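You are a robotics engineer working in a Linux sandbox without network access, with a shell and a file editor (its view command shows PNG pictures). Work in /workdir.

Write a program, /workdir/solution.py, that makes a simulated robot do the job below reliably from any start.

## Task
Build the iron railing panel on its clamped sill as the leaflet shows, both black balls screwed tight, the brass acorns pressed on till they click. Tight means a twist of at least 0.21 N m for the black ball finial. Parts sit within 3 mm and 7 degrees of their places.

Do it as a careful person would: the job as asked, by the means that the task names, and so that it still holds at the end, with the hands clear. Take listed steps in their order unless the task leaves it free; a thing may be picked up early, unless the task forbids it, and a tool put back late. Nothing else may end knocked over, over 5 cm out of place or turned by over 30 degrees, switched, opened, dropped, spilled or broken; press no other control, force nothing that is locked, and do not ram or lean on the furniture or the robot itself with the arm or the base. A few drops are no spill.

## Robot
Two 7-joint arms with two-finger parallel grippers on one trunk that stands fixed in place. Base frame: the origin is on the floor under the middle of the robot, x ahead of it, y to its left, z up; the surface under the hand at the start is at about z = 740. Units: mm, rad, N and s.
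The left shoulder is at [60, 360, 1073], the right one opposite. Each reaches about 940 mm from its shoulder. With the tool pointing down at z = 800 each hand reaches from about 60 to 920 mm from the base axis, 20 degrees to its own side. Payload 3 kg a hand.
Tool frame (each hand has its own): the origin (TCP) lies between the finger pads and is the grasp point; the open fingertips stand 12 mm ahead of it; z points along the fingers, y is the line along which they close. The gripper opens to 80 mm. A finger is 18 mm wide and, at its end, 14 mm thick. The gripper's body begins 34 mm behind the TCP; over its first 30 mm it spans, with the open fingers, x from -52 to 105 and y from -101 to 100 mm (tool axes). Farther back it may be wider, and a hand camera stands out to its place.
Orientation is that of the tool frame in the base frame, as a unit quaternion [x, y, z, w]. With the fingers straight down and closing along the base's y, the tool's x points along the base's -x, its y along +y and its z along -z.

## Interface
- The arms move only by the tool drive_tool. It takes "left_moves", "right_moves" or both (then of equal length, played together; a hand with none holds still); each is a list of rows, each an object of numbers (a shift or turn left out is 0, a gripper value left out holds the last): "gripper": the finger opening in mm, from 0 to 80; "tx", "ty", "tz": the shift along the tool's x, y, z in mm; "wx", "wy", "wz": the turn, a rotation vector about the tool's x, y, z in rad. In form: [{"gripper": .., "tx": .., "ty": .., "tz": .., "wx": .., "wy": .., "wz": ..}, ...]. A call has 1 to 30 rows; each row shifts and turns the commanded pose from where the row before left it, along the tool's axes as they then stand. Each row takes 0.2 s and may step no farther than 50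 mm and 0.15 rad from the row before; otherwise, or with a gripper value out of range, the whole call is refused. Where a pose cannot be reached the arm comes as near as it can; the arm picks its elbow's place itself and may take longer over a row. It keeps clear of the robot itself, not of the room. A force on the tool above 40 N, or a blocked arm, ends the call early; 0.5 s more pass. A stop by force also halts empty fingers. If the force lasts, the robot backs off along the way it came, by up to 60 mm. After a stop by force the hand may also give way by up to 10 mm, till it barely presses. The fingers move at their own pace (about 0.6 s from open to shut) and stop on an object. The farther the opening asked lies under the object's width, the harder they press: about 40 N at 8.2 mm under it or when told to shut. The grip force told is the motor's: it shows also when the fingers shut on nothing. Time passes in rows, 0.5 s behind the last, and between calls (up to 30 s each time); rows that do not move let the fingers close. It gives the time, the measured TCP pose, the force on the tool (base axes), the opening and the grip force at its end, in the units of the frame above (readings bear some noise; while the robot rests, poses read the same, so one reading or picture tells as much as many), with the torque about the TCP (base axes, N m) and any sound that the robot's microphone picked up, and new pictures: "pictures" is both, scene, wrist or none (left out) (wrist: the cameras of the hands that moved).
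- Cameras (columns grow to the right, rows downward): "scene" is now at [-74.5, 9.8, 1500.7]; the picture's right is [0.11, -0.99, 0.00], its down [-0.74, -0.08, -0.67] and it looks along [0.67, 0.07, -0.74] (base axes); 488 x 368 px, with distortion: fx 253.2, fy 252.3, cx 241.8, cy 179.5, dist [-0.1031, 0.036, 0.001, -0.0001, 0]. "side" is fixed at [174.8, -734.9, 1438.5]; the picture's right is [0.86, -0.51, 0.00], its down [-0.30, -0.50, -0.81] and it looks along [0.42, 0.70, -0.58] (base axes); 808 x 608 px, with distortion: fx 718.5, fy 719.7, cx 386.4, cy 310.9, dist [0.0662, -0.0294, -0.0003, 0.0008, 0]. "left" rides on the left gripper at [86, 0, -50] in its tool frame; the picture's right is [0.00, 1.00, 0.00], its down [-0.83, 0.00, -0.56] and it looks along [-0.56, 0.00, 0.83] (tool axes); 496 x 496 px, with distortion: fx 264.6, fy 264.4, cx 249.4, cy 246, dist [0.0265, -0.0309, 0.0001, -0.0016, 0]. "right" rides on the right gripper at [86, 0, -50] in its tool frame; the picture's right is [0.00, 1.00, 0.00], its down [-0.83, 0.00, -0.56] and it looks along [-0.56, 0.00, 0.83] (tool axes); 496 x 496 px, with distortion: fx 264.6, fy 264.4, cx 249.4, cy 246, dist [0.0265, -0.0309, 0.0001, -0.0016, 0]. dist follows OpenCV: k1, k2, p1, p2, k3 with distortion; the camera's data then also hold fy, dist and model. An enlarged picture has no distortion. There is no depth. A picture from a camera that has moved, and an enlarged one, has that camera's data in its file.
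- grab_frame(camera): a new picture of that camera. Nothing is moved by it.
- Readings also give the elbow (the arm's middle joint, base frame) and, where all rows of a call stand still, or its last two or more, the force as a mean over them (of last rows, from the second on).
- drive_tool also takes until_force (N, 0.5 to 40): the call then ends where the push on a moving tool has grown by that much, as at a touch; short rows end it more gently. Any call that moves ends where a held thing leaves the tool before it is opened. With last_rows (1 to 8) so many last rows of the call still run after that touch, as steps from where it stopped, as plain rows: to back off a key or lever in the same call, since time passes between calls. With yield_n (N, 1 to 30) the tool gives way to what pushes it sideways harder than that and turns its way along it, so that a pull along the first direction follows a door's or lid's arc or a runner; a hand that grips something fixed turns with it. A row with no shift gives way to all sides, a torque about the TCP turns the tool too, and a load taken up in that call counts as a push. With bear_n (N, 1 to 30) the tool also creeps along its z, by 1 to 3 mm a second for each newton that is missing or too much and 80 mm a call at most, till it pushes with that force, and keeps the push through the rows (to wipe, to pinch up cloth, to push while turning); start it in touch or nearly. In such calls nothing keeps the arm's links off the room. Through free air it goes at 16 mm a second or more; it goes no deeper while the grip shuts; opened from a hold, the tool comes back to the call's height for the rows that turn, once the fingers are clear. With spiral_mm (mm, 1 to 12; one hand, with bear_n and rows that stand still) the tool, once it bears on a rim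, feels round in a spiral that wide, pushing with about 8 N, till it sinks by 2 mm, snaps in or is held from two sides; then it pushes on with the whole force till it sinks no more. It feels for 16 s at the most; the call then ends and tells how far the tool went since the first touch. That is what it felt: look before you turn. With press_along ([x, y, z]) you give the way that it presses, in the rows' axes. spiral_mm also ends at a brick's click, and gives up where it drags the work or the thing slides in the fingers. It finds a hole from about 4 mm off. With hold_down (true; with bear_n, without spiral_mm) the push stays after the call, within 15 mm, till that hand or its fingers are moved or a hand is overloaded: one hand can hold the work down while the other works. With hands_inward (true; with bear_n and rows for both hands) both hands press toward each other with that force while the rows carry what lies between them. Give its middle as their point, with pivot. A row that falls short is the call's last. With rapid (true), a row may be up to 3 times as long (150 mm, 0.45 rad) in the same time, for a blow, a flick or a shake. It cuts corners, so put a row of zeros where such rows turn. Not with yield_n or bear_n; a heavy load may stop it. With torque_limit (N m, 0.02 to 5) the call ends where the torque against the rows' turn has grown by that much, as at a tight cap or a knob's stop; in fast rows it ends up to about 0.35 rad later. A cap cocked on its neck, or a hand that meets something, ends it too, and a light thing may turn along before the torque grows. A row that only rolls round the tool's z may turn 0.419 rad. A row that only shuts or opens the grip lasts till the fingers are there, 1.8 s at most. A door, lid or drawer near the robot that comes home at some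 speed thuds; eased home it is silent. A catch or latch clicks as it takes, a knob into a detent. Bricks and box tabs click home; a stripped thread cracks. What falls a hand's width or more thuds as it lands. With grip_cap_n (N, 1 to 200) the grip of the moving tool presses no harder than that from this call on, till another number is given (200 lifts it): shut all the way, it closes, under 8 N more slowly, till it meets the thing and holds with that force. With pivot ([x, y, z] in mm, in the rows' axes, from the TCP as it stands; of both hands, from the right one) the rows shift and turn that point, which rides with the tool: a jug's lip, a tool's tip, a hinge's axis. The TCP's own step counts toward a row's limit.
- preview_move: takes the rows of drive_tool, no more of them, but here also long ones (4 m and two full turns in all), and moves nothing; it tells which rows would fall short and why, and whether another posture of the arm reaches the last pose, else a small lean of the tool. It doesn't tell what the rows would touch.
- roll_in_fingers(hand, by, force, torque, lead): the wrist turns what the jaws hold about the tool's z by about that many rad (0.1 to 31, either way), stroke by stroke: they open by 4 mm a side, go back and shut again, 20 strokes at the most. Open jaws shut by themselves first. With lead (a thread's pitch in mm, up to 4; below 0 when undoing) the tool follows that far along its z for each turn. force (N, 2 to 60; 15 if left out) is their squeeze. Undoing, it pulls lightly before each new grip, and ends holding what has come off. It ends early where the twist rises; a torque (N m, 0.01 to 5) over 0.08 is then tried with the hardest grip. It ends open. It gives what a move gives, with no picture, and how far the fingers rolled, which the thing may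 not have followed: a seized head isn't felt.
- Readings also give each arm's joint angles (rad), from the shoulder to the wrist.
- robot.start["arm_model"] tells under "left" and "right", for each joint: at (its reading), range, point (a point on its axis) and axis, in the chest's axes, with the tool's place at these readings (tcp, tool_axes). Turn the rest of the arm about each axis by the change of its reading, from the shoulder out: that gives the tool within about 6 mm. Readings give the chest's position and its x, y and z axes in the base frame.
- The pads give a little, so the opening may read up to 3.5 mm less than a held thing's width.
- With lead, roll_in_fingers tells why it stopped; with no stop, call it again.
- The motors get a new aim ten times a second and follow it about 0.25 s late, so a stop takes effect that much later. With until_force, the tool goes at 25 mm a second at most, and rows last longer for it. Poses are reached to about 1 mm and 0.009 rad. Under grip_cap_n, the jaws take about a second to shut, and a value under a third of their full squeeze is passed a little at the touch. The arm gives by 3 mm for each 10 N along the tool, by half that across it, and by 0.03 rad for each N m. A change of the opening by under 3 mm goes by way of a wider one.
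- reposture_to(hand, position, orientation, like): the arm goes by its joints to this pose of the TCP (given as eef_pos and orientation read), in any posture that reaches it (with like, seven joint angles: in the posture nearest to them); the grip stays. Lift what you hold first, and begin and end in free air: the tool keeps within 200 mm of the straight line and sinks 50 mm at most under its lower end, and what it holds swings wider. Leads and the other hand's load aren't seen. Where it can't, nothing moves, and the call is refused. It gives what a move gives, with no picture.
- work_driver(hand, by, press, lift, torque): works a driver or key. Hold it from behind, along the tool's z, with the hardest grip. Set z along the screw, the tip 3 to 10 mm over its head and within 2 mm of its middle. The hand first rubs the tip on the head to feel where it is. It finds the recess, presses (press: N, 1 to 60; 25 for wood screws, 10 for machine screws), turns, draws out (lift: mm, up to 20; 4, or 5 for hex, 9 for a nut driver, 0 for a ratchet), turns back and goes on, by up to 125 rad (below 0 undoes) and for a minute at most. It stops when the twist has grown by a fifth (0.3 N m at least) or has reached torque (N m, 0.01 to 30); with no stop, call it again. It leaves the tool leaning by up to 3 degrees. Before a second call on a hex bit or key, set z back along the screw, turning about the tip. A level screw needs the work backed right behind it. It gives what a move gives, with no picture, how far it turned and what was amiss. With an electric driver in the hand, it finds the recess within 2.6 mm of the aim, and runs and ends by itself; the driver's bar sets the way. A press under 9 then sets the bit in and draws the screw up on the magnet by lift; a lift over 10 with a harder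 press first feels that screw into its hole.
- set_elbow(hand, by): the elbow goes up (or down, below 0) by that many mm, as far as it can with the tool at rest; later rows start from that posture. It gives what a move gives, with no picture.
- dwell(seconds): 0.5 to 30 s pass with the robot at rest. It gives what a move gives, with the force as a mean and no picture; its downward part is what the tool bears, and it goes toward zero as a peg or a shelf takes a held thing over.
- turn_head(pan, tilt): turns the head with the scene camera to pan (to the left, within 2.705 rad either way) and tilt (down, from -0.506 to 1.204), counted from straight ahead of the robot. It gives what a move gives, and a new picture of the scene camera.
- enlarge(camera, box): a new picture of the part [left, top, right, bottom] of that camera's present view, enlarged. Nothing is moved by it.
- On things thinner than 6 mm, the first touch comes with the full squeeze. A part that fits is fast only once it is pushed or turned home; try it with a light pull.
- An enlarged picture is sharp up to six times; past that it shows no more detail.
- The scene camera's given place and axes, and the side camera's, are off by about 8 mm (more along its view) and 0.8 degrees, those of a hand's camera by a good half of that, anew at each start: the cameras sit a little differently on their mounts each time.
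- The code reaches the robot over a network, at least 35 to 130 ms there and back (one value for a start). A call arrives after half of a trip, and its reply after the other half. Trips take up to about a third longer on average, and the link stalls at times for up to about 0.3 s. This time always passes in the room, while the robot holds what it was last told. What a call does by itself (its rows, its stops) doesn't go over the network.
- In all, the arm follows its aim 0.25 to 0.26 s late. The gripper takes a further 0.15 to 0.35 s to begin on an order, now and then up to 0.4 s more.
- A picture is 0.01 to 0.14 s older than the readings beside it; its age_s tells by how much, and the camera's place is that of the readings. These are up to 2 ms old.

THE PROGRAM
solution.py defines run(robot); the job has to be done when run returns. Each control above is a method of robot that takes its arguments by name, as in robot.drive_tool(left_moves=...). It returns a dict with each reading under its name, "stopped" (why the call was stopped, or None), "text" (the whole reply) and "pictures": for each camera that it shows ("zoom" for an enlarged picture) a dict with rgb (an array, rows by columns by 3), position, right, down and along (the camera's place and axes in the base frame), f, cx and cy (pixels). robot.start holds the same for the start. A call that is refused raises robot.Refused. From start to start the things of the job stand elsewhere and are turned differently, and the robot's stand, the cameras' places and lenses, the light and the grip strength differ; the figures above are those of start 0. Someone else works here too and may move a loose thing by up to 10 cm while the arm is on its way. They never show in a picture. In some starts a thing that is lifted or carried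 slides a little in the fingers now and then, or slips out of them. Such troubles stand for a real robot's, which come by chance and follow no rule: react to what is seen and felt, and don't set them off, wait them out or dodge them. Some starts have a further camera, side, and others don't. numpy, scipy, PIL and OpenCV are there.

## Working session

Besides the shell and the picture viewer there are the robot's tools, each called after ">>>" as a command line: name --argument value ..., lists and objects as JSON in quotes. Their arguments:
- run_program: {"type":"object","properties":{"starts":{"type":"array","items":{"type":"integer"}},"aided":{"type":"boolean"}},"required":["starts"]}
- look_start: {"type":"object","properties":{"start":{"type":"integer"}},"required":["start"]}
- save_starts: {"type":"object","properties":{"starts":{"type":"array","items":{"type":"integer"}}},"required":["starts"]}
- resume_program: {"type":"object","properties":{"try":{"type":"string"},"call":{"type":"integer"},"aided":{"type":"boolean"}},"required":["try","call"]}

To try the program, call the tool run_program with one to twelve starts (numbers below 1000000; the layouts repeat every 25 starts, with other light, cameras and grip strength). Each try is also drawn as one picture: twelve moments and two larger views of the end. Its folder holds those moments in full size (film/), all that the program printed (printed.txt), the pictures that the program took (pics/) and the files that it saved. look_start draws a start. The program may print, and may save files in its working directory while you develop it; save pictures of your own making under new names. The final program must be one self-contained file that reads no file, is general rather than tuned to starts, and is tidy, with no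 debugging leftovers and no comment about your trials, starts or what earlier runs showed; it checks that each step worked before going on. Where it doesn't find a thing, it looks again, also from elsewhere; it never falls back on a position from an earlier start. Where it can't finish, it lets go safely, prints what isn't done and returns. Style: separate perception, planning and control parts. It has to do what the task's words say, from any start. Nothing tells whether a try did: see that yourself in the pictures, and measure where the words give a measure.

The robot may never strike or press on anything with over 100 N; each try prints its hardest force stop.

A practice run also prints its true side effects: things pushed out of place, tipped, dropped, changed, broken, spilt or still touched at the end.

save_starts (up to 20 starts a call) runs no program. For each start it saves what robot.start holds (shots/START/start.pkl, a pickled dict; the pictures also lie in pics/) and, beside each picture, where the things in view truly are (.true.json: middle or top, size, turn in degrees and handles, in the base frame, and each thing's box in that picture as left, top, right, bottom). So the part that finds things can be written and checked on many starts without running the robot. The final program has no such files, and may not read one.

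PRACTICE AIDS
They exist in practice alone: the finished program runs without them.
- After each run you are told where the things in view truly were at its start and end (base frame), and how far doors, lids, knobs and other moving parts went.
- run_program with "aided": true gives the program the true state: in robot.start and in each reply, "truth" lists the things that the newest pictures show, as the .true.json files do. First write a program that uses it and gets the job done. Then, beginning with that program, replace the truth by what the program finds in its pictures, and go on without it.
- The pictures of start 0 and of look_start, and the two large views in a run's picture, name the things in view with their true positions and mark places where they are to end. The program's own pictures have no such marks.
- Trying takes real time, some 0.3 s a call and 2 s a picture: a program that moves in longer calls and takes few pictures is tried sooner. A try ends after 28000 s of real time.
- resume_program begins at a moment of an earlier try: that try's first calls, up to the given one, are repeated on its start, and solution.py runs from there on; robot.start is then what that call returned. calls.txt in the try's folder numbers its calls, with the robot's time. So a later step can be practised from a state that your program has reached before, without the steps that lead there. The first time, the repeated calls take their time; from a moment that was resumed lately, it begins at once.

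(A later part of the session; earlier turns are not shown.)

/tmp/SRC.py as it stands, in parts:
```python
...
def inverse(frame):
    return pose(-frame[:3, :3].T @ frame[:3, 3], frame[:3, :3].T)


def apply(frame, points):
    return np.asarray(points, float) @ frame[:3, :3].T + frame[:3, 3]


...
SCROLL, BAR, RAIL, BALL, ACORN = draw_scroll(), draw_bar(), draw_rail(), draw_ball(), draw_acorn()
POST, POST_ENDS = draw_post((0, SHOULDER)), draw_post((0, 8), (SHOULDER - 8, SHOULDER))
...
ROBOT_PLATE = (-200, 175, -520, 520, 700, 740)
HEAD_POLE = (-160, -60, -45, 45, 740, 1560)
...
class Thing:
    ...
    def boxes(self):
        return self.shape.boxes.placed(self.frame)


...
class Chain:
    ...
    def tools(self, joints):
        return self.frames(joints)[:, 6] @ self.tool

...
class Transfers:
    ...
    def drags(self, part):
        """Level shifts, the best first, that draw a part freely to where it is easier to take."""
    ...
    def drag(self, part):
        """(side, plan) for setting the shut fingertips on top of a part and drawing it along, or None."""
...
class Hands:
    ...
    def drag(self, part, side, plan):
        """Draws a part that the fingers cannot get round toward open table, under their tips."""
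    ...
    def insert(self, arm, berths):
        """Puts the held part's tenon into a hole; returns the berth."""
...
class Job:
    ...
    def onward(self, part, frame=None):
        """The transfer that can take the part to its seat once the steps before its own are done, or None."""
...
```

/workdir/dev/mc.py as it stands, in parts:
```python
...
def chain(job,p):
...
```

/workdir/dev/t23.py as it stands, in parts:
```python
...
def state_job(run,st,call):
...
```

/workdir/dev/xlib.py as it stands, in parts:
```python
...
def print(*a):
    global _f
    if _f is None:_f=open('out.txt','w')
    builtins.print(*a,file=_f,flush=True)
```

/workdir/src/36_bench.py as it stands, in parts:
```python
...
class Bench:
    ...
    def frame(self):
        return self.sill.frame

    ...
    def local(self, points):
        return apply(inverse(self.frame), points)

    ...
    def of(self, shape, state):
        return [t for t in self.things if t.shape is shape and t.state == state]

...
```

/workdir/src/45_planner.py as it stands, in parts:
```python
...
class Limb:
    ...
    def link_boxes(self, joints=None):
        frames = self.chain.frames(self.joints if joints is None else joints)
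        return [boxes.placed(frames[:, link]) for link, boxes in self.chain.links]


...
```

```bash
cd /workdir; sed -n 548,600p runs/045_start228/trace.txt | cut -c1-330; echo; cat src/75_hands.py
```

```text
548 724/1.6 855.4 reposture_to {'hand': 'left'} [[329.6, 344.9, 1129.6], [1.0, 0.6, 1.0], 79.6, 0.0]
549 725/1.1 857.6 reposture_to {'hand': 'right'} [[562.7, -81.2, 909.4], [-0.1, -0.1, -1.2], 79.8, 0.0]
550 726/0.4 858.7 dwell {'seconds': 0.5} []
551 726/0.8 None enlarge {'camera': 'right', 'box': [60, 61, 431, 432]} ['1.33 times; it has an f, cx and cy of its own']
552 730/1.3 862.3 reposture_to {'hand': 'right'} [[562.5, -80.7, 978.7], [0.0, -0.4, -0.5], 79.8, 0.1]
553 731/0.8 864.5 reposture_to {'hand': 'right'} [[647.3, -5.6, 978.4], [0.1, -0.9, -0.4], 79.8, 0.1]
554 732/0.8 866.1 drive_tool {'right_moves': [{'gripper': 0.0}]} [[647.4, -5.6, 978.4], [0.8, -0.3, -0.1], 0.1, 27.1]
555 735/2.9 872.7 drive_tool {'right_moves': 30, 'until_force': 3.0} [[646.9, -5.5, 887.9], [0.0, 0.4, -0.3], 0.1, 26.8]
556 738/3.0 879.2 drive_tool {'right_moves': 30, 'until_force': 3.0} [[647.6, -5.0, 796.6], [-0.3, 0.3, 1.1], 0.1, 27.2]
557 739/1.4 881.9 drive_tool {'right_moves': 14, 'until_force': 3.0} ["stopped in row 10 (right hand): the force on the tool changed by as much as was asked; the commanded pose now lies on the row's line, as far along as the tool got", [647.5, -5.1, 771.2], [-0.3, -0.4, -0.7], 0.1, 27.3]
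558 741/2.1 886.1 drive_tool {'right_moves': 18} [[647.3, -5.6, 978.3], [-0.7, -0.3, -0.8], 0.1, 27.3]
559 743/1.3 888.3 reposture_to {'hand': 'right'} [[521.9, -198.3, 1141.8], [0.3, 0.0, 0.1], 0.1, 26.9]
560 744/1.5 890.4 reposture_to {'hand': 'right'} [[329.4, -345.2, 1129.7], [-0.8, 0.1, 0.1], 0.1, 27.3]
561 745/1.1 892.8 reposture_to {'hand': 'left'} [[551.1, 216.0, 1097.4], [0.0, 0.7, -1.1], 79.6, 0.0]
562 747/1.2 895.0 reposture_to {'hand': 'left'} [[667.9, 18.5, 862.0], [0.4, 0.4, -0.1], 79.6, 0.0]
563 747/0.7 896.1 dwell {'seconds': 0.5} []
564 749/1.3 None enlarge {'camera': 'left', 'box': [101, 100, 400, 399]} ['1.66 times; it has an f, cx and cy of its own']
565 749/0.6 897.5 reposture_to {'hand': 'left'} [[667.2, 18.7, 993.0], [-0.6, 0.1, 0.0], 79.6, 0.1]
566 751/1.4 900.0 reposture_to {'hand': 'left'} [[642.9, 10.5, 961.0], [-0.4, -0.2, 0.1], 79.6, 0.0]
567 752/1.2 902.5 reposture_to {'hand': 'left'} [[618.0, 2.7, 932.4], [-0.3, -0.2, 0.1], 79.6, 0.0]
568 752/0.5 903.6 dwell {'seconds': 0.5} []
569 753/0.7 None enlarge {'camera': 'left', 'box': [140, 137, 360, 357]} ['2.26 times; it has an f, cx and cy of its own']
570 759/2.6 909.8 reposture_to {'hand': 'left'} [[329.7, 344.9, 1129.7], [-0.1, 0.3, -0.3], 79.6, 0.1]
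571 760/1.0 912.6 reposture_to {'hand': 'right'} [[522.1, -198.9, 1141.1], [0.0, 0.5, 0.4], 0.1, 27.5]
572 761/1.0 914.7 reposture_to {'hand': 'right'} [[648.3, -6.4, 979.5], [-1.2, 0.6, 0.1], 0.1, 27.1]
573 761/0.6 916.3 drive_tool {'right_moves': [{'gripper': 0.0}]} [[648.0, -5.7, 979.1], [0.1, 0.4, -0.3], 0.1, 26.7]
574 764/2.4 922.9 drive_tool {'right_moves': 30, 'until_force': 3.0} [[647.2, -5.3, 888.1], [-0.1, 0.1, -0.2], 0.1, 27.2]
575 767/2.9 929.5 drive_tool {'right_moves': 30, 'until_force': 3.0} [[647.7, -5.3, 797.3], [0.1, 0.5, -0.6], 0.1, 27.5]
576 768/1.4 932.1 drive_tool {'right_moves': 14, 'until_force': 3.0} ["stopped in row 11 (right hand): the force on the tool changed by as much as was asked; the commanded pose now lies on the row's line, as far along as the tool got", [648.1, -5.0, 771.2], [-0.3, 0.2, -0.5], 0.1, 27.3]
577 770/1.7 936.3 drive_tool {'right_moves': 18} [[646.9, -5.3, 978.5], [0.4, -0.4, 0.7], 0.1, 27.2]
578 771/1.2 938.7 reposture_to {'hand': 'right'} [[521.8, -198.4, 1140.2], [-0.2, -0.7, -1.0], 0.1, 27.1]
579 772/0.9 940.8 reposture_to {'hand': 'right'} [[330.3, -344.8, 1129.9], [-0.1, 0.0, 0.1], 0.1, 27.3]
580 773/1.0 943.2 reposture_to {'hand': 'left'} [[551.2, 216.8, 1098.1], [0.1, 1.5, 0.7], 79.6, 0.1]
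581 774/1.1 945.6 reposture_to {'hand': 'left'} [[667.7, 18.8, 862.0], [0.0, 0.4, -0.2], 79.6, 0.1]
582 774/0.5 946.7 dwell {'seconds': 0.5} []
583 775/1.0 None enlarge {'camera': 'left', 'box': [101, 99, 400, 398]} ['1.66 times; it has an f, cx and cy of its own']
584 776/0.7 948.0 reposture_to {'hand': 'left'} [[668.2, 19.4, 993.0], [-0.9, 0.4, -0.1], 79.6, 0.0]
585 777/1.3 950.5 reposture_to {'hand': 'left'} [[643.6, 10.6, 961.5], [0.5, -0.8, -0.1], 79.6, 0.0]
586 779/1.1 953.1 reposture_to {'hand': 'left'} [[618.2, 2.9, 931.9], [-0.3, 0.1, -0.8], 79.6, 0.0]
587 779/0.5 954.1 dwell {'seconds': 0.5} []
588 780/0.9 None enlarge {'camera': 'left', 'box': [141, 138, 361, 358]} ['2.26 times; it has an f, cx and cy of its own']
589 786/2.9 960.3 reposture_to {'hand': 'left'} [[329.7, 345.2, 1129.6], [-0.1, -0.9, -0.5], 79.6, 0.0]
590 787/0.9 962.4 reposture_to {'hand': 'right'} [[521.6, -197.0, 1139.5], [0.3, 0.4, -0.7], 0.1, 27.2]
591 788/1.1 964.7 reposture_to {'hand': 'right'} [[647.6, -4.8, 978.9], [-1.0, 0.4, 0.6], 0.1, 27.8]
592 788/0.3 965.5 drive_tool {'right_moves': [{'gripper': 0.0}]} [[647.7, -5.1, 979.2], [-1.1, 0.0, -0.3], 0.1, 27.0]
593 791/2.5 972.0 drive_tool {'right_moves': 30, 'until_force': 3.0} [[647.4, -5.3, 888.3], [0.5, -0.4, 0.6], 0.1, 27.2]
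594 793/2.1 978.6 drive_tool {'right_moves': 30, 'until_force': 3.0} [[647.1, -5.1, 797.3], [-0.4, 0.9, -0.5], 0.1, 27.6]
595 794/1.0 981.4 drive_tool {'right_moves': 14, 'until_force': 3.0} ["stopped in row 11 (right hand): the force on the tool changed by as much as was asked; the commanded pose now lies on the row's line, as far along as the tool got", [647.4, -5.5, 771.2], [0.1, -0.4, -0.1], 0.1, 27.2]
596 795/1.8 985.5 drive_tool {'right_moves': 18} [[647.0, -5.0, 978.0], [0.0, -0.6, -0.4], 0.1, 27.2]
597 796/0.7 987.7 reposture_to {'hand': 'right'} [[521.5, -198.0, 1140.3], [0.0, 0.7, 0.4], 0.1, 27.0]
598 797/0.9 989.8 reposture_to {'hand': 'right'} [[329.7, -345.4, 1130.2], [-0.4, 1.2, 1.0], 0.1, 27.5]
599 798/0.8 992.1 reposture_to {'hand': 'left'} [[550.7, 216.6, 1096.7], [-0.6, 0.2, 0.5], 79.6, 0.0]
600 799/0.8 994.3 reposture_to {'hand': 'left'} [[667.4, 18.7, 861.9], [0.0, -0.3, 0.4], 79.6, 0.1]

# ======================================================================
# The job: taking, putting down and fitting a part
# ======================================================================

STUD_SHOWING, PIN_SHOWING = 11.0, 13.0
EMPTY_GAP = 4.0
SNUG, TIGHT, AMPLY_TIGHT, LOOSENING = 0.15, 0.245, 0.3, 0.7
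SHORTEST_RUN, EASING, LAST_TURN = 18.0, 0.9, 1.7


class Hands:
    """The hands' work on one part at a time."""

    def __init__(self, mover, lookout, transfers):
        self.mover, self.lookout, self.transfers = mover, lookout, transfers
        self.arms, self.bench = mover.arms, mover.bench

    def take(self, part, transfer):
        """Grips the part and lifts it into free air."""
        arm, grasp = self.arms[transfer.side], transfer.grasp
        self.mover.go(arm.side, transfer.taking)
        if not self.lookout.still_there(part, arm.side):
            part.views = []
            raise Trouble(f"the {part.shape.name} is no longer where it was")
        part.views = []
        tool = part.frame @ grasp.hold
        height = transfer.taking.tools[0][2, 3] - tool[2, 3]
        arm.set_fingers(min(80.0, grasp.width + 2 * transfer.play))
        near = grasp.run_up(tool)
        arm.check(arm.glide(shifted(near, EZ * (height + tool[2, 3] - near[2, 3]))))
        above = near if grasp.hooked else shifted(tool, EZ * 4)
        short = arm.lower(above, 5.0, beyond=0.0, step=5.0)
        log('  above %.1f' % short)
        if short < 2.5:
            short = arm.lower(tool, 3.0 if grasp.hooked else 5.0, beyond=0.0, step=2.0 if grasp.hooked else 1.0)
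        if short < 2.5:
            arm.set_fingers(0)
        log('grip', part.shape.name, arm.side, 'short %.1f gap %.1f of %.1f' % (short, arm.gap, grasp.width), arm.force, 'lean %.2f' % lean_of(tool))
        if short >= 2.5 or not grasp.holds_at(arm.gap):
            arm.set_fingers(min(80.0, grasp.width + 2 * transfer.play))
            arm.rise_clear(transfer.taking)
            part.failed.append(grasp.hold)
            raise Trouble(f"the fingers did not close on the {part.shape.name} as they should")
        arm.part, arm.held_gap, part.state = part, arm.gap, "held"
        arm.grasp = Grasp(self.centred(inverse(part.frame) @ arm.tool, grasp.hold), grasp.width,
                          square=grasp.square, hooked=grasp.hooked)
        if part.shape is BAR and arm.gap < BAR_WIDTH + 1:
            arm.grasp = arm.grasp.on_flats()
        arm.note_load()
        part.failed.append(grasp.hold)
        arm.check(arm.rise(height))
        part.failed.pop()

    def drag(self, part, side, plan):
        """Draws a part that the fingers cannot get round toward open table, under their tips."""
        arm, shift = self.arms[side], plan.tools[2][:3, 3] - plan.tools[1][:3, 3]
        self.mover.go(side, plan)
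        part.views = []
        part.trail.append(part.middle)
        arm.set_fingers(0)
        if abs(arm.lower(plan.tools[1], 3.0, beyond=6.0, step=3.0)) < 5.0:
            touch = arm.tool
            log('drag', part.shape.name, self.bench.local(part.middle), shift, arm.force, 'lean %.2f' % lean_of(touch))
            arm.glide(shifted(arm.aim, shift), 3.0, bear_n=9.0, until_force=22.0, press_along=(-touch[2, :3]).tolist())
            arm.aim = arm.tool
            log('  dragged', arm.force, arm.tool[:3, 3] - touch[:3, 3])
            part.frame = self.bench.rested(part.shape, shifted(part.frame, arm.tool[:3, 3] - touch[:3, 3]))
        arm.rise_clear(plan)

    @staticmethod
    def centred(hold, planned):
        """The hold once the pads have drawn the part into the middle between them and turned it flat."""
        offset = inverse(planned) @ hold
        return nudged(planned, np.r_[offset[:3, 3] * (1, 0, 1), turn_vector(offset[:3, :3]) * (0, 1, 0)])

    def work_space(self, arm, plan):
        """The boxes that the arm needs on its way down."""
        low = arm.limb.chain.solve(plan.tools[-1], arm.limb.joints)[0][0]
        return self.mover.planner.body(arm.side, np.linspace(arm.limb.joints, low, 3), with_load=False)

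    def line_up(self, arm, berths):
        """Brings the held part over a berth and measures it there; returns the plan and the berth."""
        for _ in range(3):
            landing = self.transfers.landing(arm.side, arm.part, arm.grasp, berths)
            if landing is None:
                break
            plan, berth = landing
            self.mover.go(arm.side, plan)
            before = arm.grasp.hold
            if not self.lookout.measure_held(arm, self.work_space(arm, plan)):
                raise Trouble(f"the {arm.part.shape.name} could not be made out in the fingers")
            arm.note_load()
            distance, angle = apart(before, arm.grasp.hold)
            if distance < 2.5 and angle < 0.06:
                goal = berth.frame @ arm.grasp.hold
                arm.check(arm.glide(shifted(goal, EZ * (plan.tools[0][2, 3] - plan.tools[1][2, 3]))))
                return landing
        raise Trouble(f"the {arm.part.shape.name} cannot be put in as it is held")

    def let_go(self, arm, plan, frame):
        """Opens the fingers round the part, which is to stay in this pose, and rises into free air."""
        arm.set_fingers(min(80.0, arm.grasp.width + 2 * plan.tag))
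        self.hand_over(arm, frame)
        arm.rise_clear(plan)

    @staticmethod
    def hand_over(arm, frame):
        """Notes that the part rests in this pose and no longer on the hand."""
        arm.part.frame, arm.part.state, arm.part.views = frame, "loose", []
        arm.part = None
        arm.note_load()

    def set_down(self, arm, berths):
        """Lays the held part on the table; tells whether the hand gets to one of the berths."""
        landing = self.transfers.landing(arm.side, arm.part, arm.grasp, berths)
        if landing is None or not self.mover.try_go(arm.side, landing[0]):
            return False
        plan, berth = landing
        arm.lower(plan.tools[1], 3.0, beyond=4.0, step=3.0)
        log('set down', arm.part.shape.name, self.bench.local(berth.frame[:3, 3]), 'short %.1f' % (arm.tool[2, 3] - plan.tools[1][2, 3]))
        self.let_go(arm, plan, berth.frame)
        return True

    def shed(self, arm):
        """Gives up a part, lowered till it touches if it is still in the fingers; it then counts as missing."""
        part, top, held = arm.part, arm.aim, arm.gap >= EMPTY_GAP
        if held:
            arm.rise(self.bench.level + FINGERTIP[1] - top[2, 3], 5.0, until_force=3.0)
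            arm.set_fingers(min(80.0, arm.gap + 2 * PLAYS[-1]))
        self.hand_over(arm, arm.tool @ inverse(arm.grasp.hold))
        part.state = "missing"
        if held:
            arm.glide(top, 12.0, until_force=20.0)
        self.mover.back_off(arm.side)
        arm.open_wide()

    def insert(self, arm, berths):
        """Puts the held part's tenon into a hole; returns the berth."""
        for _ in range(3):
            plan, berth = self.line_up(arm, berths)
            goal = berth.frame @ arm.grasp.hold
            short = arm.lower(goal, 8.0, step=3.0)
            log('insert', arm.part.shape.name, self.bench.local(berth.frame[:3, 3]), 'short %.1f' % short, arm.force, 'lean %.2f' % lean_of(goal))
            if short <= 2.5:
                self.let_go(arm, plan, berth.frame)
                return berth
            arm.rise_clear(plan)
        raise Trouble(f"the {arm.part.shape.name} did not go into its hole")

    def lay_rail(self, arm, berths):
        """Lowers the rail over the pins and studs onto the shoulders; returns the berth."""
        for _ in range(3):
            plan, berth = self.line_up(arm, berths)
            goal = berth.frame @ arm.grasp.hold
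            log('rail before', arm.force, arm.torque)
            short = arm.lower(goal, 4.0, step=2.0)
            log('rail short %.1f' % short, arm.force, arm.torque, arm.tool[:3, 3] - goal[:3, 3])
            if short <= 2.5:
                self.let_go(arm, plan, berth.frame)
                return berth
            arm.rise_clear(plan)
        raise Trouble("the rail did not go over the pins")

    def reach_round(self, part, turn=0.0):
        """Brings an open hand down round a finial on the panel, with room to turn it; returns the arm and its plan."""
        grip = self.transfers.top_grip(part, turn)
        if grip is None:
            raise Trouble(f"no hand gets to the {part.shape.name} on the panel")
        arm, plan = self.arms[grip[0]], grip[1]
        self.mover.park(OTHER[arm.side])
        arm.set_fingers(FINIAL_WIDTH + 2 * PLAYS[-1])
        self.mover.go(arm.side, plan)
        if arm.lower(plan.tools[1], 5.0, beyond=0.0, step=5.0) > 2.5:
            arm.rise_clear(plan)
            raise Trouble(f"the fingers did not pass the {part.shape.name}")
        return arm, plan

    def screw_on(self, arm, berths):
        """Sets the ball on its stud and runs it down to just short of snug; returns the berth."""
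        ball = arm.part
        for _ in range(3):
            plan, berth = self.line_up(arm, berths)
            self.mover.park(OTHER[arm.side])
            goal = berth.frame @ arm.grasp.hold
            short = arm.lower(goal, 4.0, step=2.0)
            log('ball short %.1f' % short, arm.force, arm.torque, arm.tool[:3, 3] - goal[:3, 3])
            if short < STUD_SHOWING - 1.0:
                self.hand_over(arm, berth.frame)
                turn = self.run_down(arm, goal)
                if turn < SHORTEST_RUN:
                    arm.roll(-turn - np.pi, LOOSENING)
                    self.run_down(arm, goal)
                self.ease(arm, ball, plan)
                return berth
            arm.rise_clear(plan)
        raise Trouble("the ball did not go onto its stud")

    def screw_afresh(self, ball):
        """Brings a ball that is anywhere on its stud to just short of snug."""
        arm, plan = self.reach_round(ball)
        self.run_down(arm, plan.tools[1])
        self.ease(arm, ball, plan)

    def ease(self, arm, ball, plan):
        """Turns the ball back off the rail and leaves it."""
        arm.roll(-EASING, LOOSENING)
        self.leave_ball(arm, ball, plan)

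    @staticmethod
    def leave_ball(arm, ball, plan):
        """Notes that the ball's flats stand as the open fingers do, and rises."""
        ball.frame = pose(ball.frame[:3, 3], rotation(EZ * heading_of(arm.tool)))
        arm.rise_clear(plan)

    @staticmethod
    def run_down(arm, goal):
        """Rolls the ball down its thread till it is snug; returns the angle."""
        total = 0.0
        for _ in range(6):
            turn, stopped = arm.roll(31.0, SNUG)
            total += turn
            log('  rolled', arm.tool[:3, 3] - goal[:3, 3], stopped, turn, turn_vector(goal[:3, :3].T @ arm.tool[:3, :3]))
            if stopped:
                return total
            spin = turn_vector(goal[:3, :3].T @ arm.tool[:3, :3])[2]
            arm.check(arm.glide(goal @ turned(EZ * spin), 2.0))
            opening = arm.gap
            arm.set_fingers(0)
            there = abs(arm.gap - FINIAL_WIDTH) < 4
            arm.set_fingers(opening)
            if not there:
                raise Trouble("the ball is no longer on its stud")
        raise Trouble("the ball does not run down its thread")

    def square_up(self, post):
        """Pinches the post's flat faces, which turns it square in its hole; tells whether a hand got to it."""
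        grip = self.transfers.side_grip(post)
        if grip is None:
            return False
        arm, plan = self.arms[grip[0]], grip[1]
        opening = POST_WIDTH + 2 * PLAYS[-1]
        arm.set_fingers(opening)
        if not self.mover.try_go(arm.side, plan):
            return False
        reached = arm.glide(plan.tools[1], 5.0, until_force=6.0) is None
        if reached:
            arm.set_fingers(0)
            log('  squared', arm.side, arm.gap, arm.force, arm.torque, 'lean %.2f' % lean_of(arm.tool))
            arm.set_fingers(opening)
        arm.check(arm.glide(plan.tools[0], 12.0))
        return reached

    def tighten(self, ball, post):
        """Screws a ball that is just short of snug tight, with its post square in the hole.

        The post goes round with the ball as far as its tenon lets it, and is clamped once the
        ball is snug. So it is squared first, and pressed down on the sill through the last turn."""
        turn = self.lookout.turn_of(post)
        turn = -TENON_PLAY if turn is None else turn
        if abs(turn) > 0.03 and self.square_up(post):
            ball.frame = ball.frame @ turned(-EZ * turn)
        arm, plan = self.reach_round(ball, LAST_TURN)
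        opening = arm.gap
        arm.set_fingers(0)
        tight = abs(arm.gap - FINIAL_WIDTH) < 4 and self.twist_tight(arm)
        arm.set_fingers(opening)
        self.leave_ball(arm, ball, plan)
        if not tight:
            raise Trouble("the ball did not come tight")

    @staticmethod
    def twist_tight(arm):
        """Turns the gripped ball snug under a push, then on by small steps; tells whether the wrist feels it tight.

        A weak grip rides over the ball's corners, so then the highest twist that lasted is what counts."""
        grip = arm.aim
        idle = np.mean([arm.twist(0.0) for _ in range(5)])
        arm.rise(-4.0, 2.0)
        log('  pushing', arm.force, arm.gap, idle)
        arm.glide(arm.aim @ turned(EZ * (LAST_TURN - 0.4)), turn=0.045, torque_limit=SNUG)
        log('  snug', arm.force, arm.torque, apart(grip, arm.tool))
        arm.rise(grip[2, 3] - arm.aim[2, 3], 2.0)
        twists = [0.0]
        while np.mean(twists[-3:]) < AMPLY_TIGHT and len(twists) < 38:
            twists.append(arm.twist(0.02) - idle)
        log('  twists', arm.force, np.array(twists))
        return np.mean(twists[-3:]) >= AMPLY_TIGHT or np.convolve(twists, np.ones(4) / 4, "valid").max() >= TIGHT

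    def press_on(self, arm, berths):
        """Presses the acorn onto its pin till it clicks; returns the berth."""
        for _ in range(3):
            plan, berth = self.line_up(arm, berths)
            goal = berth.frame @ arm.grasp.hold
            arm.rig.sounds.clear()
            short = arm.lower(goal, 6.0, step=2.0)
            log('acorn short %.1f' % short, arm.force, arm.torque, arm.tool[:3, 3] - goal[:3, 3], arm.rig.sounds)
            if short < PIN_SHOWING - 4 and self.clicks(arm, goal):
                self.let_go(arm, plan, berth.frame)
                return berth
            arm.rise_clear(plan)
        raise Trouble("the acorn did not click onto its pin")

    def press_home(self, acorn):
        """Presses down an acorn that stands on its pin."""
        arm, plan = self.reach_round(acorn)
        opening = arm.gap
        arm.rig.sounds.clear()
        arm.set_fingers(0)
        home = abs(arm.gap - FINIAL_WIDTH) < 4 and self.clicks(arm, plan.tools[1])
        arm.set_fingers(opening)
        arm.rise_clear(plan)
        if not home:
            raise Trouble("the acorn did not click onto its pin")

    def clicks(self, arm, goal):
        """Presses the acorn in the fingers down; tells whether it was heard to click, or else holds."""
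        arm.lower(goal, 20.0, beyond=10.0, step=1.0)
        log('  pressed short %.1f' % (arm.tool[2, 3] - goal[2, 3]), arm.force, arm.rig.sounds)
        return any("snap" in sound or "click" in sound for sound in arm.rig.sounds) or self.holds_fast(arm, goal)

    @staticmethod
    def holds_fast(arm, goal):
        """Whether the held part stays in its seat under a light pull."""
        arm.glide(goal, 2.0)
        fast = arm.glide(shifted(goal, EZ * 6), 1.0, until_force=4.0) is not None
        if fast:
            arm.lower(goal, 10.0, step=1.0)
        return fast
```

```bash
cd /workdir; cat src/47_grasps.py
```

```text
# ======================================================================
# Planning: grasps and places to put a part
# ======================================================================

# Where on the pads a part may be held, as (tool x, tool z, cost).
PAD_SPOTS = ((0, 3, 0.0), (0, 6.5, 0.1), (0, 8.5, 0.2), (0, 10, 0.4),
             (4, 8, 0.25), (-4, 8, 0.25), (6, 9, 0.4), (-6, 9, 0.4))
PLAN_MARGIN, LANDING_MARGIN = 1.0, -0.4
PLAYS = (3.5, 7.0)
HOOK_PLAY, RUN_IN = 2.4, 16.0
PIN_WIDTH, BAR_WIDTH, POST_WIDTH, FINIAL_WIDTH = 8, 14, 16, 28
FINGERTIP = (6.0, 12.0)
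DRAG_LENGTHS, DRAG_HEIGHT = (25, 50, 80, 120, 170, 230), 216
DRAG_LEANS = (0, 0.15, -0.15, 0.3, -0.3, 0.45, -0.45, 0.6, -0.6, 0.8, -0.8)
TOUCH_OFFSETS = {"rail": (0, -50, 50, -105, 105, -160, 160), "bar": (0, -55, 55), "post": (0, -55, 55)}
FOOTPRINTS = {"rail": (0, 0, -155, 155, 0, 30, 14), **dict.fromkeys(("bar", "post"), (-60, 60, 0, 0, 0, 30, 30))}
EASY_STRETCH, ALLEY = 660.0, 280.0
SKEW_COST = 7.0


@dataclass(eq=False)
class Grasp:
    """The tool's pose in a part's frame. A `square` grasp has the pads flat on the part, a `hooked` one has
    a finger in the part's hollow, and the grasps of a `family` differ only in where on the pads they hold it."""
    hold: np.ndarray
    width: float
    cost: float = 0.0
    square: bool = True
    family: object = None
    hooked: bool = False

    def run_up(self, tool):
        """The pose from which the fingers go in along their own length."""
        return tool @ pose((0, 0, -RUN_IN * self.hooked))

    def holds_at(self, gap):
        """Whether fingers shut to this gap hold the part; one that is not gripped square may turn between them."""
        return -4.0 < gap - self.width < 2.5 if self.square else gap >= 6

    def on_flats(self):
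        """This grasp of a bar once the pads have turned its flat faces to them."""
        askew = (np.arctan2(self.hold[1, 1], self.hold[0, 1]) + np.pi / 4) % (np.pi / 2) - np.pi / 4
        return Grasp(turned(-EZ * askew) @ self.hold, BAR_WIDTH)


@dataclass(eq=False)
class Berth:
    """A pose to put a part in: on the table, in a socket of the block, or in its seat in the panel."""
    kind: str
    frame: np.ndarray
    cost: float = 0.0
    seat: object = None


def turned_from(berths, frame):
    """Those of the berths in which a part would point another way than in this pose."""
    return [berth for berth in berths if angle_between(berth.frame[:3, 2], frame[:3, 2]) > 0.8]


def grasps_round(site, closing, width, cost, square=True):
    """Grasps that close along this line on the site, coming from all round it."""
    closing = unit(closing)
    first = unit(np.cross(closing, np.cross(closing, EZ if abs(closing[2]) < 0.9 else EX)))
    grasps = []
    for sign, angle in itertools.product((1, -1), np.radians(np.arange(-180, 180, 15))):
        axes = axes_from(rotation(closing * angle) @ first, sign * closing)
        family = object()
        for x, z, extra in PAD_SPOTS:
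            grasps.append(Grasp(pose(np.array(site) - axes @ (x, 0, z), axes), width, cost + extra, square, family))
    return grasps


def hooked_grasps():
    """Grasps of a scroll by its two curls, with one finger inside the heart."""
    grasps = []
    for face, sign in itertools.product((EX, -EX), (1, -1)):
        axes, family = axes_from(face, sign * EZ), object()
        grasps += [Grasp(pose((0, 0, 59.4) - depth * face, axes), 19.5, 1.5 + extra, False, family, True)
                   for depth, extra in ((6.5, 0.0), (8.5, 0.1), (10.5, 0.3), (12.5, 0.8))]
    return grasps


def swept_hand(width, play):
    """The room that the hand needs to shut on, or let go of, a part of this width."""
    return Boxes.joined([finger_boxes(width + 2 * play), finger_boxes(width), PALM.grown(3)])


def lean_of(tool):
    return float(np.arccos(np.clip(-tool[2, 2], -1, 1)))


def level_line(angle):
    return np.array([np.cos(angle), np.sin(angle), 0.0])


def list_grasps(shape):
    """All grasps of a shape, from its sites (point, closing line, width, cost[, square])."""
    if shape is SCROLL:
        sites = [((0, 0, 54.5), EY, 52, 0.0), ((0, 0, 59), EX, 14, 0.2),
                 ((0, 0, 4.5), EY, 16, 0.0), ((0, 0, 4.5), EX, 16, 0.2)]
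        sites += [((0, 0, 4.5), level_line(a), 16 * (abs(np.cos(a)) + abs(np.sin(a))), 1.5, False)
                  for a in np.radians((-60, -30, 30, 60))]
    elif shape in UPRIGHTS:
        levels = (124, BAR_WIDTH if shape is BAR else POST_WIDTH, 0), (80, 16, 1)
        sites = [((0, 0, z), line, width, cost) for line in (EX, EY) for z, width, cost in levels]
        sites += [((0, 0, z), level_line(face + roll), 16.5, cost + 1.5) for z, _, cost in levels
                  for face in (0, np.pi / 2) for roll in (-BAR_ROLL, BAR_ROLL) if shape is BAR]
    elif shape is RAIL:
        sites = [((0, y, 0), EX, 25, abs(y) / 15) for y in (0, -15, 15, -30, 30)]
        sites += [((0, 0, 0), (np.cos(a), 0, np.sin(a)), 25 * np.cos(a) + 8 * abs(np.sin(a)),
                   2.0 if abs(a) < 0.3 else SKEW_COST, False)
                  for a in np.radians((-80, -60, -45, -30, -15, -8, 8, 15, 30, 45, 60, 80))]
    elif shape is BALL:
        sites = [((0, 0, 24), level_line(a), FINIAL_WIDTH, 0.0) for a in np.radians((0, 45, 90, 135))]
    else:
        sites = [((0, 0, 20), level_line(a), FINIAL_WIDTH, 0.0) for a in np.radians(np.arange(0, 180, 22.5))]
    if shape in FINIALS:
        sites += [(shape.middle, EZ, 2 * shape.middle[2], 2.5, False)]
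        sites += [((0, 0, 23), (0, side, 1), 32, 3.0, False) for side in (-1, 1)]
    return [grasp for site in sites for grasp in grasps_round(*site)] + (hooked_grasps() if shape is SCROLL else [])


def suits(shape, grasp, berth):
    """Whether a part held so can be worked into the berth."""
    if berth.kind == "table":
        return True
    if shape is BALL:
        return grasp.hold[2, 2] < -0.998 and np.linalg.norm(grasp.hold[:2, 3]) < 1.5
    return grasp.square


@dataclass
class Transfer:
    """How one hand can take a part and put it in a berth; `play` is the fingers' gap to the part."""
    cost: float
    side: str
    grasp: Grasp
    play: float
    taking: Plan
    berth: Berth


class Transfers:
    """Plans how to get a part from where it lies to a berth."""

    def __init__(self, planner, bench):
        self.planner, self.bench = planner, bench
        self.grasps = {shape.name: list_grasps(shape) for shape in (SCROLL, BAR, POST, RAIL, BALL, ACORN)}

    def plays(self, grasps, frames, obstacles, margin):
        """For each grasp at its part's pose the widest play with which the hand is clear, or 0."""
        tools = np.array([frame @ grasp.hold for grasp, frame in zip(grasps, frames)]).reshape(-1, 4, 4)
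        widths = np.array([grasp.width for grasp in grasps])
        plays = np.zeros(len(grasps))
        for width in np.unique(widths):
            mine = np.nonzero(widths == width)[0]
            for play in (HOOK_PLAY,) if grasps[mine[0]].hooked else PLAYS:
                if len(mine):
                    hand = swept_hand(width, play)
                    room = hand.placed(tools[mine]).gaps(obstacles, 3.0).reshape(-1, len(hand)).min(axis=1)
                    mine = mine[room >= margin]
                    plays[mine] = play
        return plays

    def shaft(self, side, shape, frame, grasp, play, obstacles):
        """A plan for going straight down from free air to this grasp on a part posed so, or None."""
        tool = frame @ grasp.hold
        tools = np.array([shifted(tool, EZ * height) for height in range(0, 229, 12)])
        hand, load = swept_hand(grasp.width, play), shape.boxes.placed(inverse(grasp.hold))
        room = self.planner.hand_room(side, tools, obstacles, hand)
        if grasp.hooked:
            room = np.minimum(room, self.planner.hand_room(side, grasp.run_up(tools), obstacles, hand))
        wide = Boxes.joined([hand, finger_boxes(80)])
        free = np.minimum(self.planner.hand_room(side, tools, shape.boxes.placed(frame), wide),
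                          self.planner.hand_room(side, tools, obstacles, Boxes.joined([wide, load]))) > TRAVEL_ROOM + 1
        free[:4] = False
        top = int(free.argmax())
        if not free[top] or room[:top].min() < LANDING_MARGIN:
            return None
        postures = self.planner.postures(side, [tools[top], tool], obstacles)
        return Plan(postures[0][0], postures[0][1], [tools[top], tool], play) if postures else None

    def takes(self, part, frame, obstacles, every=1):
        """(cost, grasp, play) of the grasps with which the hand is clear at the part, of `every` so many."""
        shape = part.shape
        grasps = [grasp for grasp in self.grasps[shape.name][::every] if (frame[2] @ grasp.hold)[2] < -np.cos(0.95)]
        tools = np.array([frame @ grasp.hold for grasp in grasps])
        palm_clear = self.planner.hand_room(None, tools, shape.boxes.placed(frame), PALM) > 3
        grasps = list(itertools.compress(grasps, self.planner.within_reach(tools) & palm_clear))
        plays = self.plays(grasps, [frame] * len(grasps), obstacles, PLAN_MARGIN)
        return [(grasp.cost + 0.5 * lean_of(frame @ grasp.hold) ** 2 + 0.1 * (PLAYS[-1] - play)
                 + sum(np.abs(grasp.hold - hold)[:3, :3].max() < 0.3 for hold in part.failed), grasp, play)
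                for grasp, play in zip(grasps, plays) if play]

    def landings(self, shape, takes, berths, obstacles, margin=PLAN_MARGIN):
        """(cost, take, berth, play), the best first, of the berths that these takes can put the part in."""
        pairs = [(take[0] + berth.cost + 0.6 * lean ** 2, take, berth) for take in takes for berth in berths
                 if (lean := lean_of(berth.frame @ take[1].hold)) < 1.65 - 0.05 * margin
                 and suits(shape, take[1], berth)]
        pairs = sorted(pairs, key=lambda pair: pair[0])[:1200]
        plays = self.plays([take[1] for _, take, _ in pairs], [berth.frame for _, _, berth in pairs], obstacles, margin)
        return [(*pair, play) for pair, play in zip(pairs, plays) if play]

    def find(self, part, berths, frame=None, ahead=(), skip=()):
        """The best transfer of the part, from its own or another pose, or None.

        The things `ahead` will stand in the way by then, and those to `skip` will not."""
        frame = part.frame if frame is None else frame
        obstacles = Boxes.joined([self.bench.obstacles([part, *skip])] + [thing.boxes() for thing in ahead])
        known, found = {}, []

        def shaft(side, place, grasp, play):
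            key = (side, id(place), grasp.family)
            if key not in known:
                known[key] = (grasp, self.shaft(side, part.shape, place, grasp, play, obstacles))
            return known[key][1] if known[key][0] is grasp else None

        for cost, (_, grasp, play), berth, letting in self.landings(
                part.shape, self.takes(part, frame, obstacles), berths, obstacles):
            if len(known) > 120 or len(found) > 5 or (found and cost + 0.5 > min(each.cost for each in found)):
                break
            for side in SIDES:
                reached = self.planner.limbs[side].chain.within_reach(np.array([frame, berth.frame]) @ grasp.hold).all()
                taking = reached and shaft(side, frame, grasp, play)
                landing = taking and shaft(side, berth.frame, grasp, letting)
                if landing:
                    twist = 0.1 * np.abs(taking.joints - landing.joints).max() ** 2
                    total = cost + 0.5 * (taking.cost + landing.cost) + twist
                    found.append(Transfer(total, side, grasp, play, taking, berth))
        return min(found, key=lambda each: each.cost, default=None)

    def landing(self, side, part, grasp, berths):
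        """(plan, berth) for putting down a part that is held so, or None."""
        obstacles = self.bench.obstacles([part])
        plans = []
        for cost, _, berth, play in self.landings(part.shape, [(0.0, grasp)], berths, obstacles, LANDING_MARGIN)[:30]:
            plan = self.shaft(side, part.shape, berth.frame, grasp, play, obstacles)
            if plan is not None:
                plans.append((cost + plan.cost, plan, berth))
            if len(plans) > 3:
                break
        return min(plans, key=lambda each: each[0])[1:] if plans else None

    def side_grip(self, post):
        """(side, plan) for sliding the fingers round a post of the panel from the side, or None."""
        obstacles, hand = self.bench.obstacles([post]), swept_hand(POST_WIDTH, PLAYS[-1])
        options = []
        for height, line in itertools.product((85, 100, 112), (EX, EY)):
            for grasp in grasps_round((0, 0, height), line, POST_WIDTH, 0.0)[::len(PAD_SPOTS)]:
                tools = np.array([post.frame @ grasp.hold @ pose((0, 0, -back)) for back in range(0, 81, 10)])
                if (0.8 < lean_of(tools[0]) < 1.6 and self.planner.hand_room(None, tools, obstacles, hand).min() > 2
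                        and self.planner.hand_room(None, tools[:1], post.boxes(), PALM)[0] > 3):
                    options.append((lean_of(tools[0]), [tools[-1], tools[0]], None))
        return self.either_hand(options)

    def top_grip(self, finial, turn):
        """(side, plan) for coming down round a finial on the panel and turning it by this angle, or None."""
        tools = [finial.frame @ pose((0, 0, 26), tool_down(k * np.pi / 4)) for k in range(8)]
        options = [(0.0, [shifted(tool, EZ * 56), tool, tool @ turned(EZ * turn)], None) for tool in tools]
        return self.either_hand(options, keep=8)

    def difficulty(self, part, frame, obstacles):
        """How hard it would be to take the part from this pose, once it has sunk onto the table where it can."""
        upright = frame[:3, np.abs(frame[2, :3]).argmax()]
        flat = turned_about(frame, apply(frame, part.shape.middle), np.cross(upright * np.sign(upright[2]), EZ))
        flat = shifted(flat, EZ * (self.bench.level - apply(flat, part.shape.points)[:, 2].min()))
        if part.shape not in FINIALS and part.shape.boxes.placed(flat).gaps(self.bench.thing_boxes([part])).min() > 0:
            frame = flat
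        costs = sorted(cost for cost, _, _ in self.takes(part, frame, obstacles, 3))
        return float(np.mean((costs + [SKEW_COST] * 12)[:12]))

    def drags(self, part):
        """Level shifts, the best first, that draw a part freely to where it is easier to take."""
        bench, others, obstacles = self.bench, self.bench.thing_boxes([part]), self.bench.obstacles([part])
        avoided = Boxes.joined([others, Boxes.spanning([(-30, 30, -170, 170, 0, 200)]).placed(bench.frame)])
        along = part.frame[:3, 1 if part.shape is RAIL else 2]
        heading = np.arctan2(along[1], along[0]) if abs(along[2]) < 0.9 else heading_of(bench.frame)
        least, found = min(part.boxes().gaps(others).min(), 2.0) - 1.0, []
        for way in (level_line(heading + k * np.pi / 12) for k in range(24)):
            for length in range(5, DRAG_LENGTHS[-1] + 1, 5):
                frame = shifted(part.frame, length * way)
                boxes, middle = part.shape.boxes.placed(frame), part.middle + length * way
                if boxes.gaps(others).min() < least or bench.inside(middle) < min(50, bench.inside(part.middle)):
                    break
                if length in DRAG_LENGTHS:
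                    ahead, aside, _ = bench.local(middle)
                    remoteness = (max(0.0, self.planner.stretch(middle) - EASY_STRETCH)
                                  + (ahead > 0) * max(0.0, ALLEY - abs(aside)))
                    returns = sum(max(0.0, 1 - np.linalg.norm(middle - spot) / 50) for spot in part.trail)
                    found.append((self.difficulty(part, frame, obstacles) + length / 150 + remoteness / 60 + 3 * returns
                                  - boxes.gaps(avoided).min() / 80, length * way))
        return [shift for _, shift in sorted(found, key=lambda each: each[0])]

    def touches(self, part, obstacles):
        """(cost, tool pose) of the ways to set the shut fingertips on top of a part."""
        along = part.frame[:3, 1 if part.shape is RAIL else 2]
        centre = apply(part.frame, (0, 0, 54)) if part.shape is SCROLL else part.middle
        touches = []
        for offset in TOUCH_OFFSETS.get(part.shape.name, (0,)):
            spot = centre + offset * along + EZ * 200
            tip = spot - EZ * ray_hits(spot, -EZ[None], part.boxes())[0]
            for heading, lean in itertools.product(np.arange(24) * np.pi / 12, DRAG_LEANS):
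                axes = tool_down(heading_of(self.bench.frame) + heading) @ rotation(EY * lean)
                touch = pose(tip, axes) @ pose((-FINGERTIP[0] * np.sign(lean), 0, -FINGERTIP[1]))
                touches.append((abs(lean) + 1.5 * abs(offset) / part.shape.reach, touch))
        tools = np.array([touch for _, touch in touches])
        usable = self.planner.within_reach(tools) & self.slides_free(tools, [np.zeros(3)], obstacles)
        return list(itertools.compress(touches, usable))

    def slides_free(self, touches, shifts, obstacles):
        """Which of these poses of the shut hand stay clear under all the shifts."""
        free = np.ones(len(touches), bool)
        for shift in shifts:
            tools = touches[free] + pose(shift) - np.eye(4)
            free[free] = ((self.planner.hand_room(None, tools, obstacles, finger_boxes(0)) > 1.5)
                          & (self.planner.hand_room(None, tools, obstacles, PALM) > 4))
        return free

    def drag(self, part):
        """(side, plan) for setting the shut fingertips on top of a part and drawing it along, or None."""
        obstacles = self.bench.obstacles([part])
        touches = self.touches(part, obstacles)
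        for shift in self.drags(part)[:60] if touches else ():
            heights = np.arange(0, DRAG_HEIGHT + 1, 12)[:, None] * EZ
            way = [*np.linspace(0 * shift, shift, 2 + int(np.linalg.norm(shift) / 12)), *heights, *(shift + heights)]
            free = self.slides_free(np.array([touch for _, touch in touches]), way, obstacles)
            drag = self.either_hand([(cost, [shifted(touch, EZ * DRAG_HEIGHT), touch, shifted(touch, shift)], None)
                                     for cost, touch in itertools.compress(touches, free)])
            if drag is not None:
                return drag
        return None

    def either_hand(self, options, keep=3):
        plans = [(side, self.planner.choose(side, options, self.bench.obstacles(), keep)) for side in SIDES]
        return min((each for each in plans if each[1] is not None), key=lambda each: each[1].cost, default=None)

    def table_berths(self, part, count=4):
        """Places to lay the part at a few free spots of the table: near it, but away from all else."""
        shape, bench = part.shape, self.bench
        turns = [rotation(EZ * turn) for turn in np.arange(0, 6.2, np.pi / 2 if shape is RAIL else np.pi / 6)]
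        places = np.array([bench.frame @ pose((x, y, 0), turn) for turn in turns
                           for x in np.arange(-165, 241, 25.0) for y in np.arange(-500, 501, 25.0)])
        feet = Boxes.spanning([FOOTPRINTS.get(shape.name, (0, 0, 0, 0, 0, 30, shape.reach))]).placed(places)
        panel = Boxes.spanning([(-100, 100, -200, 200, 0, 200)]).placed(bench.frame)
        room = feet.gaps(Boxes.joined([bench.thing_boxes([part]), panel]))
        for battens in bench.of(BATTENS, "fixed") if shape is RAIL else ():
            across = (np.abs(apply(inverse(battens.frame), feet.centre)[:, :2]) < (14, 35)).all(axis=1)
            across &= np.abs(places[:, :3, 1] @ battens.frame[:3, 1]) > 0.9
            room[across] = feet.gaps(bench.thing_boxes([part, battens]))[across]
            places[across, 2, 3] += BATTEN_HEIGHT
        edge = bench.inside(feet.corners()).min(axis=1)
        cost = (np.maximum(0, 60 - room) / 25 + np.maximum(0, 70 - edge) / 30
                + np.maximum(0, self.planner.stretch(feet.centre) - EASY_STRETCH) / 60
                + np.linalg.norm(feet.centre - part.middle, axis=1) / 300)
        cost[(room < 12) | (edge < 20)] = np.inf
        berths = []
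        while len(berths) < count and np.isfinite(cost.min()):
            away = np.linalg.norm(feet.centre - feet.centre[cost.argmin()], axis=1)
            berths.append([Berth("table", places[k], cost[k]) for k in np.nonzero((away < 1) & np.isfinite(cost))[0]])
            cost[away < 90] = np.inf
        return berths
```

```bash
cd /workdir/dev; cat > /tmp/a1.py <<'E'
import sys; sys.path.insert(0,'/workdir/dev')
from t23 import *
job=state_job(45,228,577);b=job.bench
print('level',b.level, b.frame[:3,3])
p=[t for t in b.of(POST,'loose')][0]
print(p.frame, p.middle)
print(POST.boxes.centre,POST.boxes.half,POST.boxes.radius)
d=job.transfers.drag(p)
print(d[0]);print(*d[1].tools,sep='\n')
print(apply(inverse(p.frame),apply(d[1].tools[1],(0,0,12))))
print(job.transfers.drags(p)[:5])
job=state_job(45,235,325);b=job.bench
a=job.arms['left'];print(a.limb.joints,a.limb.chain.low,a.limb.chain.high);print(a.limb.tool)
p=min(b.of(SCROLL,'loose'),key=lambda t:np.linalg.norm(b.local(t.middle)-(-203,-302,8)))
t=job.onward(p);print(t.side,t.taking.joints,*t.taking.tools,sep='\n')
for B in a.limb.link_boxes(t.taking.joints): print(B.centre,B.half,B.radius)
print(ROBOT_PLATE,HEAD_POLE)
E
python3 /tmp/a1.py; sed -n 1,60p ../src/36_bench.py
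```

```text
level 740.5296501158954 [564.74  69.74 740.53]
[[ -0.     0.98   0.18 627.31]
 [  0.     0.18  -0.98  67.73]
 [ -1.    -0.    -0.   748.3 ]
 [  0.     0.     0.     1.  ]] [639.48   2.86 748.3 ]
[[  0.    0.  -11. ]
 [  0.    0.   67.5]
 [  0.    0.  144.5]] [[ 5.   5.  11. ]
 [ 8.   8.  67.5]
 [ 4.   4.   9.5]] [0. 0. 0.]
right
[[ -0.58   0.71  -0.4  647.79]
 [  0.58   0.71   0.4   -5.42]
 [  0.56   0.    -0.83 978.82]
 [  0.     0.     0.     1.  ]]
[[ -0.58   0.71  -0.4  647.79]
 [  0.58   0.71   0.4   -5.42]
 [  0.56   0.    -0.83 762.82]
 [  0.     0.     0.     1.  ]]
[[ -0.58   0.71  -0.4  641.69]
 [  0.58   0.71   0.4  -85.19]
 [  0.56   0.    -0.83 762.82]
 [  0.     0.     0.     1.  ]]
[-4.61  2.8  70.08]
[array([  73.52, -153.28,    0.  ]), array([ -6.1 , -79.77,   0.  ]), array([  42.41, -226.06,    0.  ]), array([  31.35, -167.08,    0.  ]), array([ -3.81, -49.85,   0.  ])]
[ 1.27  1.01  0.09  1.2  -0.74  1.45 -0.57] [-2.86 -1.73 -2.86  0.1  -2.86 -0.58 -3.65] [2.86 1.73 2.86 3.04 2.86 3.12 2.08]
[[   0.38    0.77    0.51  338.7 ]
 [   0.61   -0.62    0.48 -262.  ]
 [   0.69    0.13   -0.71  814.  ]
 [   0.      0.      0.      1.  ]]
left
[ 1.35  1.13  0.13  1.   -0.76  1.53 -0.78]
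[[   0.55    0.64    0.55  288.13]
 [   0.45   -0.77    0.45 -303.73]
 [   0.71   -0.     -0.71  807.41]
 [   0.      0.      0.      1.  ]]
[[   0.55    0.64    0.55  288.13]
 [   0.45   -0.77    0.45 -303.73]
 [   0.71   -0.     -0.71  759.41]
 [   0.      0.      0.      1.  ]]
[[ 104.99  164.65 1166.57]] [[ 0.    0.   94.81]] [66.]
[[ 121.85   44.86 1132.53]] [[ 0.  0. 55.]] [62.]
[[ 146.25  -87.48 1145.01]] [[ 0.    0.   77.01]] [66.]
[[ 103.19 -224.85 1013.46]] [[ 0.    0.   96.18]] [48.]
[[ 142.61 -313.55  981.69]] [[ 0.   0.  37.5]] [52.]
[[ 179.34 -393.54  948.48]] [[ 0.   0.  47.5]] [52.]
(-200, 175, -520, 520, 700, 740) (-160, -60, -45, 45, 740, 1560)
# ======================================================================
# Perception: what lies where on the bench
# ======================================================================

LOOKALIKES = {"walnut": ("walnut", "cherry", "iron"), "cherry": ("walnut", "cherry", "iron", "brass")}
LEANERS, LEANING_HEIGHT = (SCROLL, BAR, POST), 34.0
GLARE = 0.7


class Bench:
    """The bench, placed by the sill, with the things known on it."""

    def __init__(self, sill):
        self.sill = Thing(SILL, sill, "fixed")
        self.things = [self.sill]
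        self.mistakes = []

    @property
    def frame(self):
        return self.sill.frame

    @property
    def level(self):
        return self.frame[2, 3]

    def point(self, x, y, z=0.0):
        return apply(self.frame, (x, y, z))

    def local(self, points):
        return apply(inverse(self.frame), points)

    def inside(self, points):
        """How far points lie within the table's edges."""
        x, y = np.moveaxis(self.local(points)[..., :2], -1, 0)
        near, far, right, left = BENCH_TOP
        return np.minimum(np.minimum(x - near, far - x), np.minimum(y - right, left - y))

    def drop_risk(self, way):
        """A measure of how likely a part that is dropped somewhere along these points would leave the table."""
        height = np.maximum(way[1:, 2] - self.level, 0)
        lengths = np.linalg.norm(np.diff(way, axis=0), axis=1)
        return float(np.sum(lengths * height * np.exp(-self.inside(way[1:]) / (40 + 0.4 * height))))

    def present(self, skip=()):
        return [t for t in self.things if t.state not in ("missing", "held") and t not in skip]

    def of(self, shape, state):
        return [t for t in self.things if t.shape is shape and t.state == state]

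    def lacks_parts(self):
        return any(thing.state == "missing" for thing in self.things)

    def table_boxes(self):
        return Boxes.spanning([(*BENCH_TOP, -60, 0)]).placed(self.frame)

    def room_boxes(self):
        return Boxes.joined([Boxes.spanning(FENCES).placed(self.frame), Boxes.spanning([ROBOT_PLATE, HEAD_POLE])])

    def thing_boxes(self, skip=()):
        return Boxes.joined(t.boxes() for t in self.present(skip))
```

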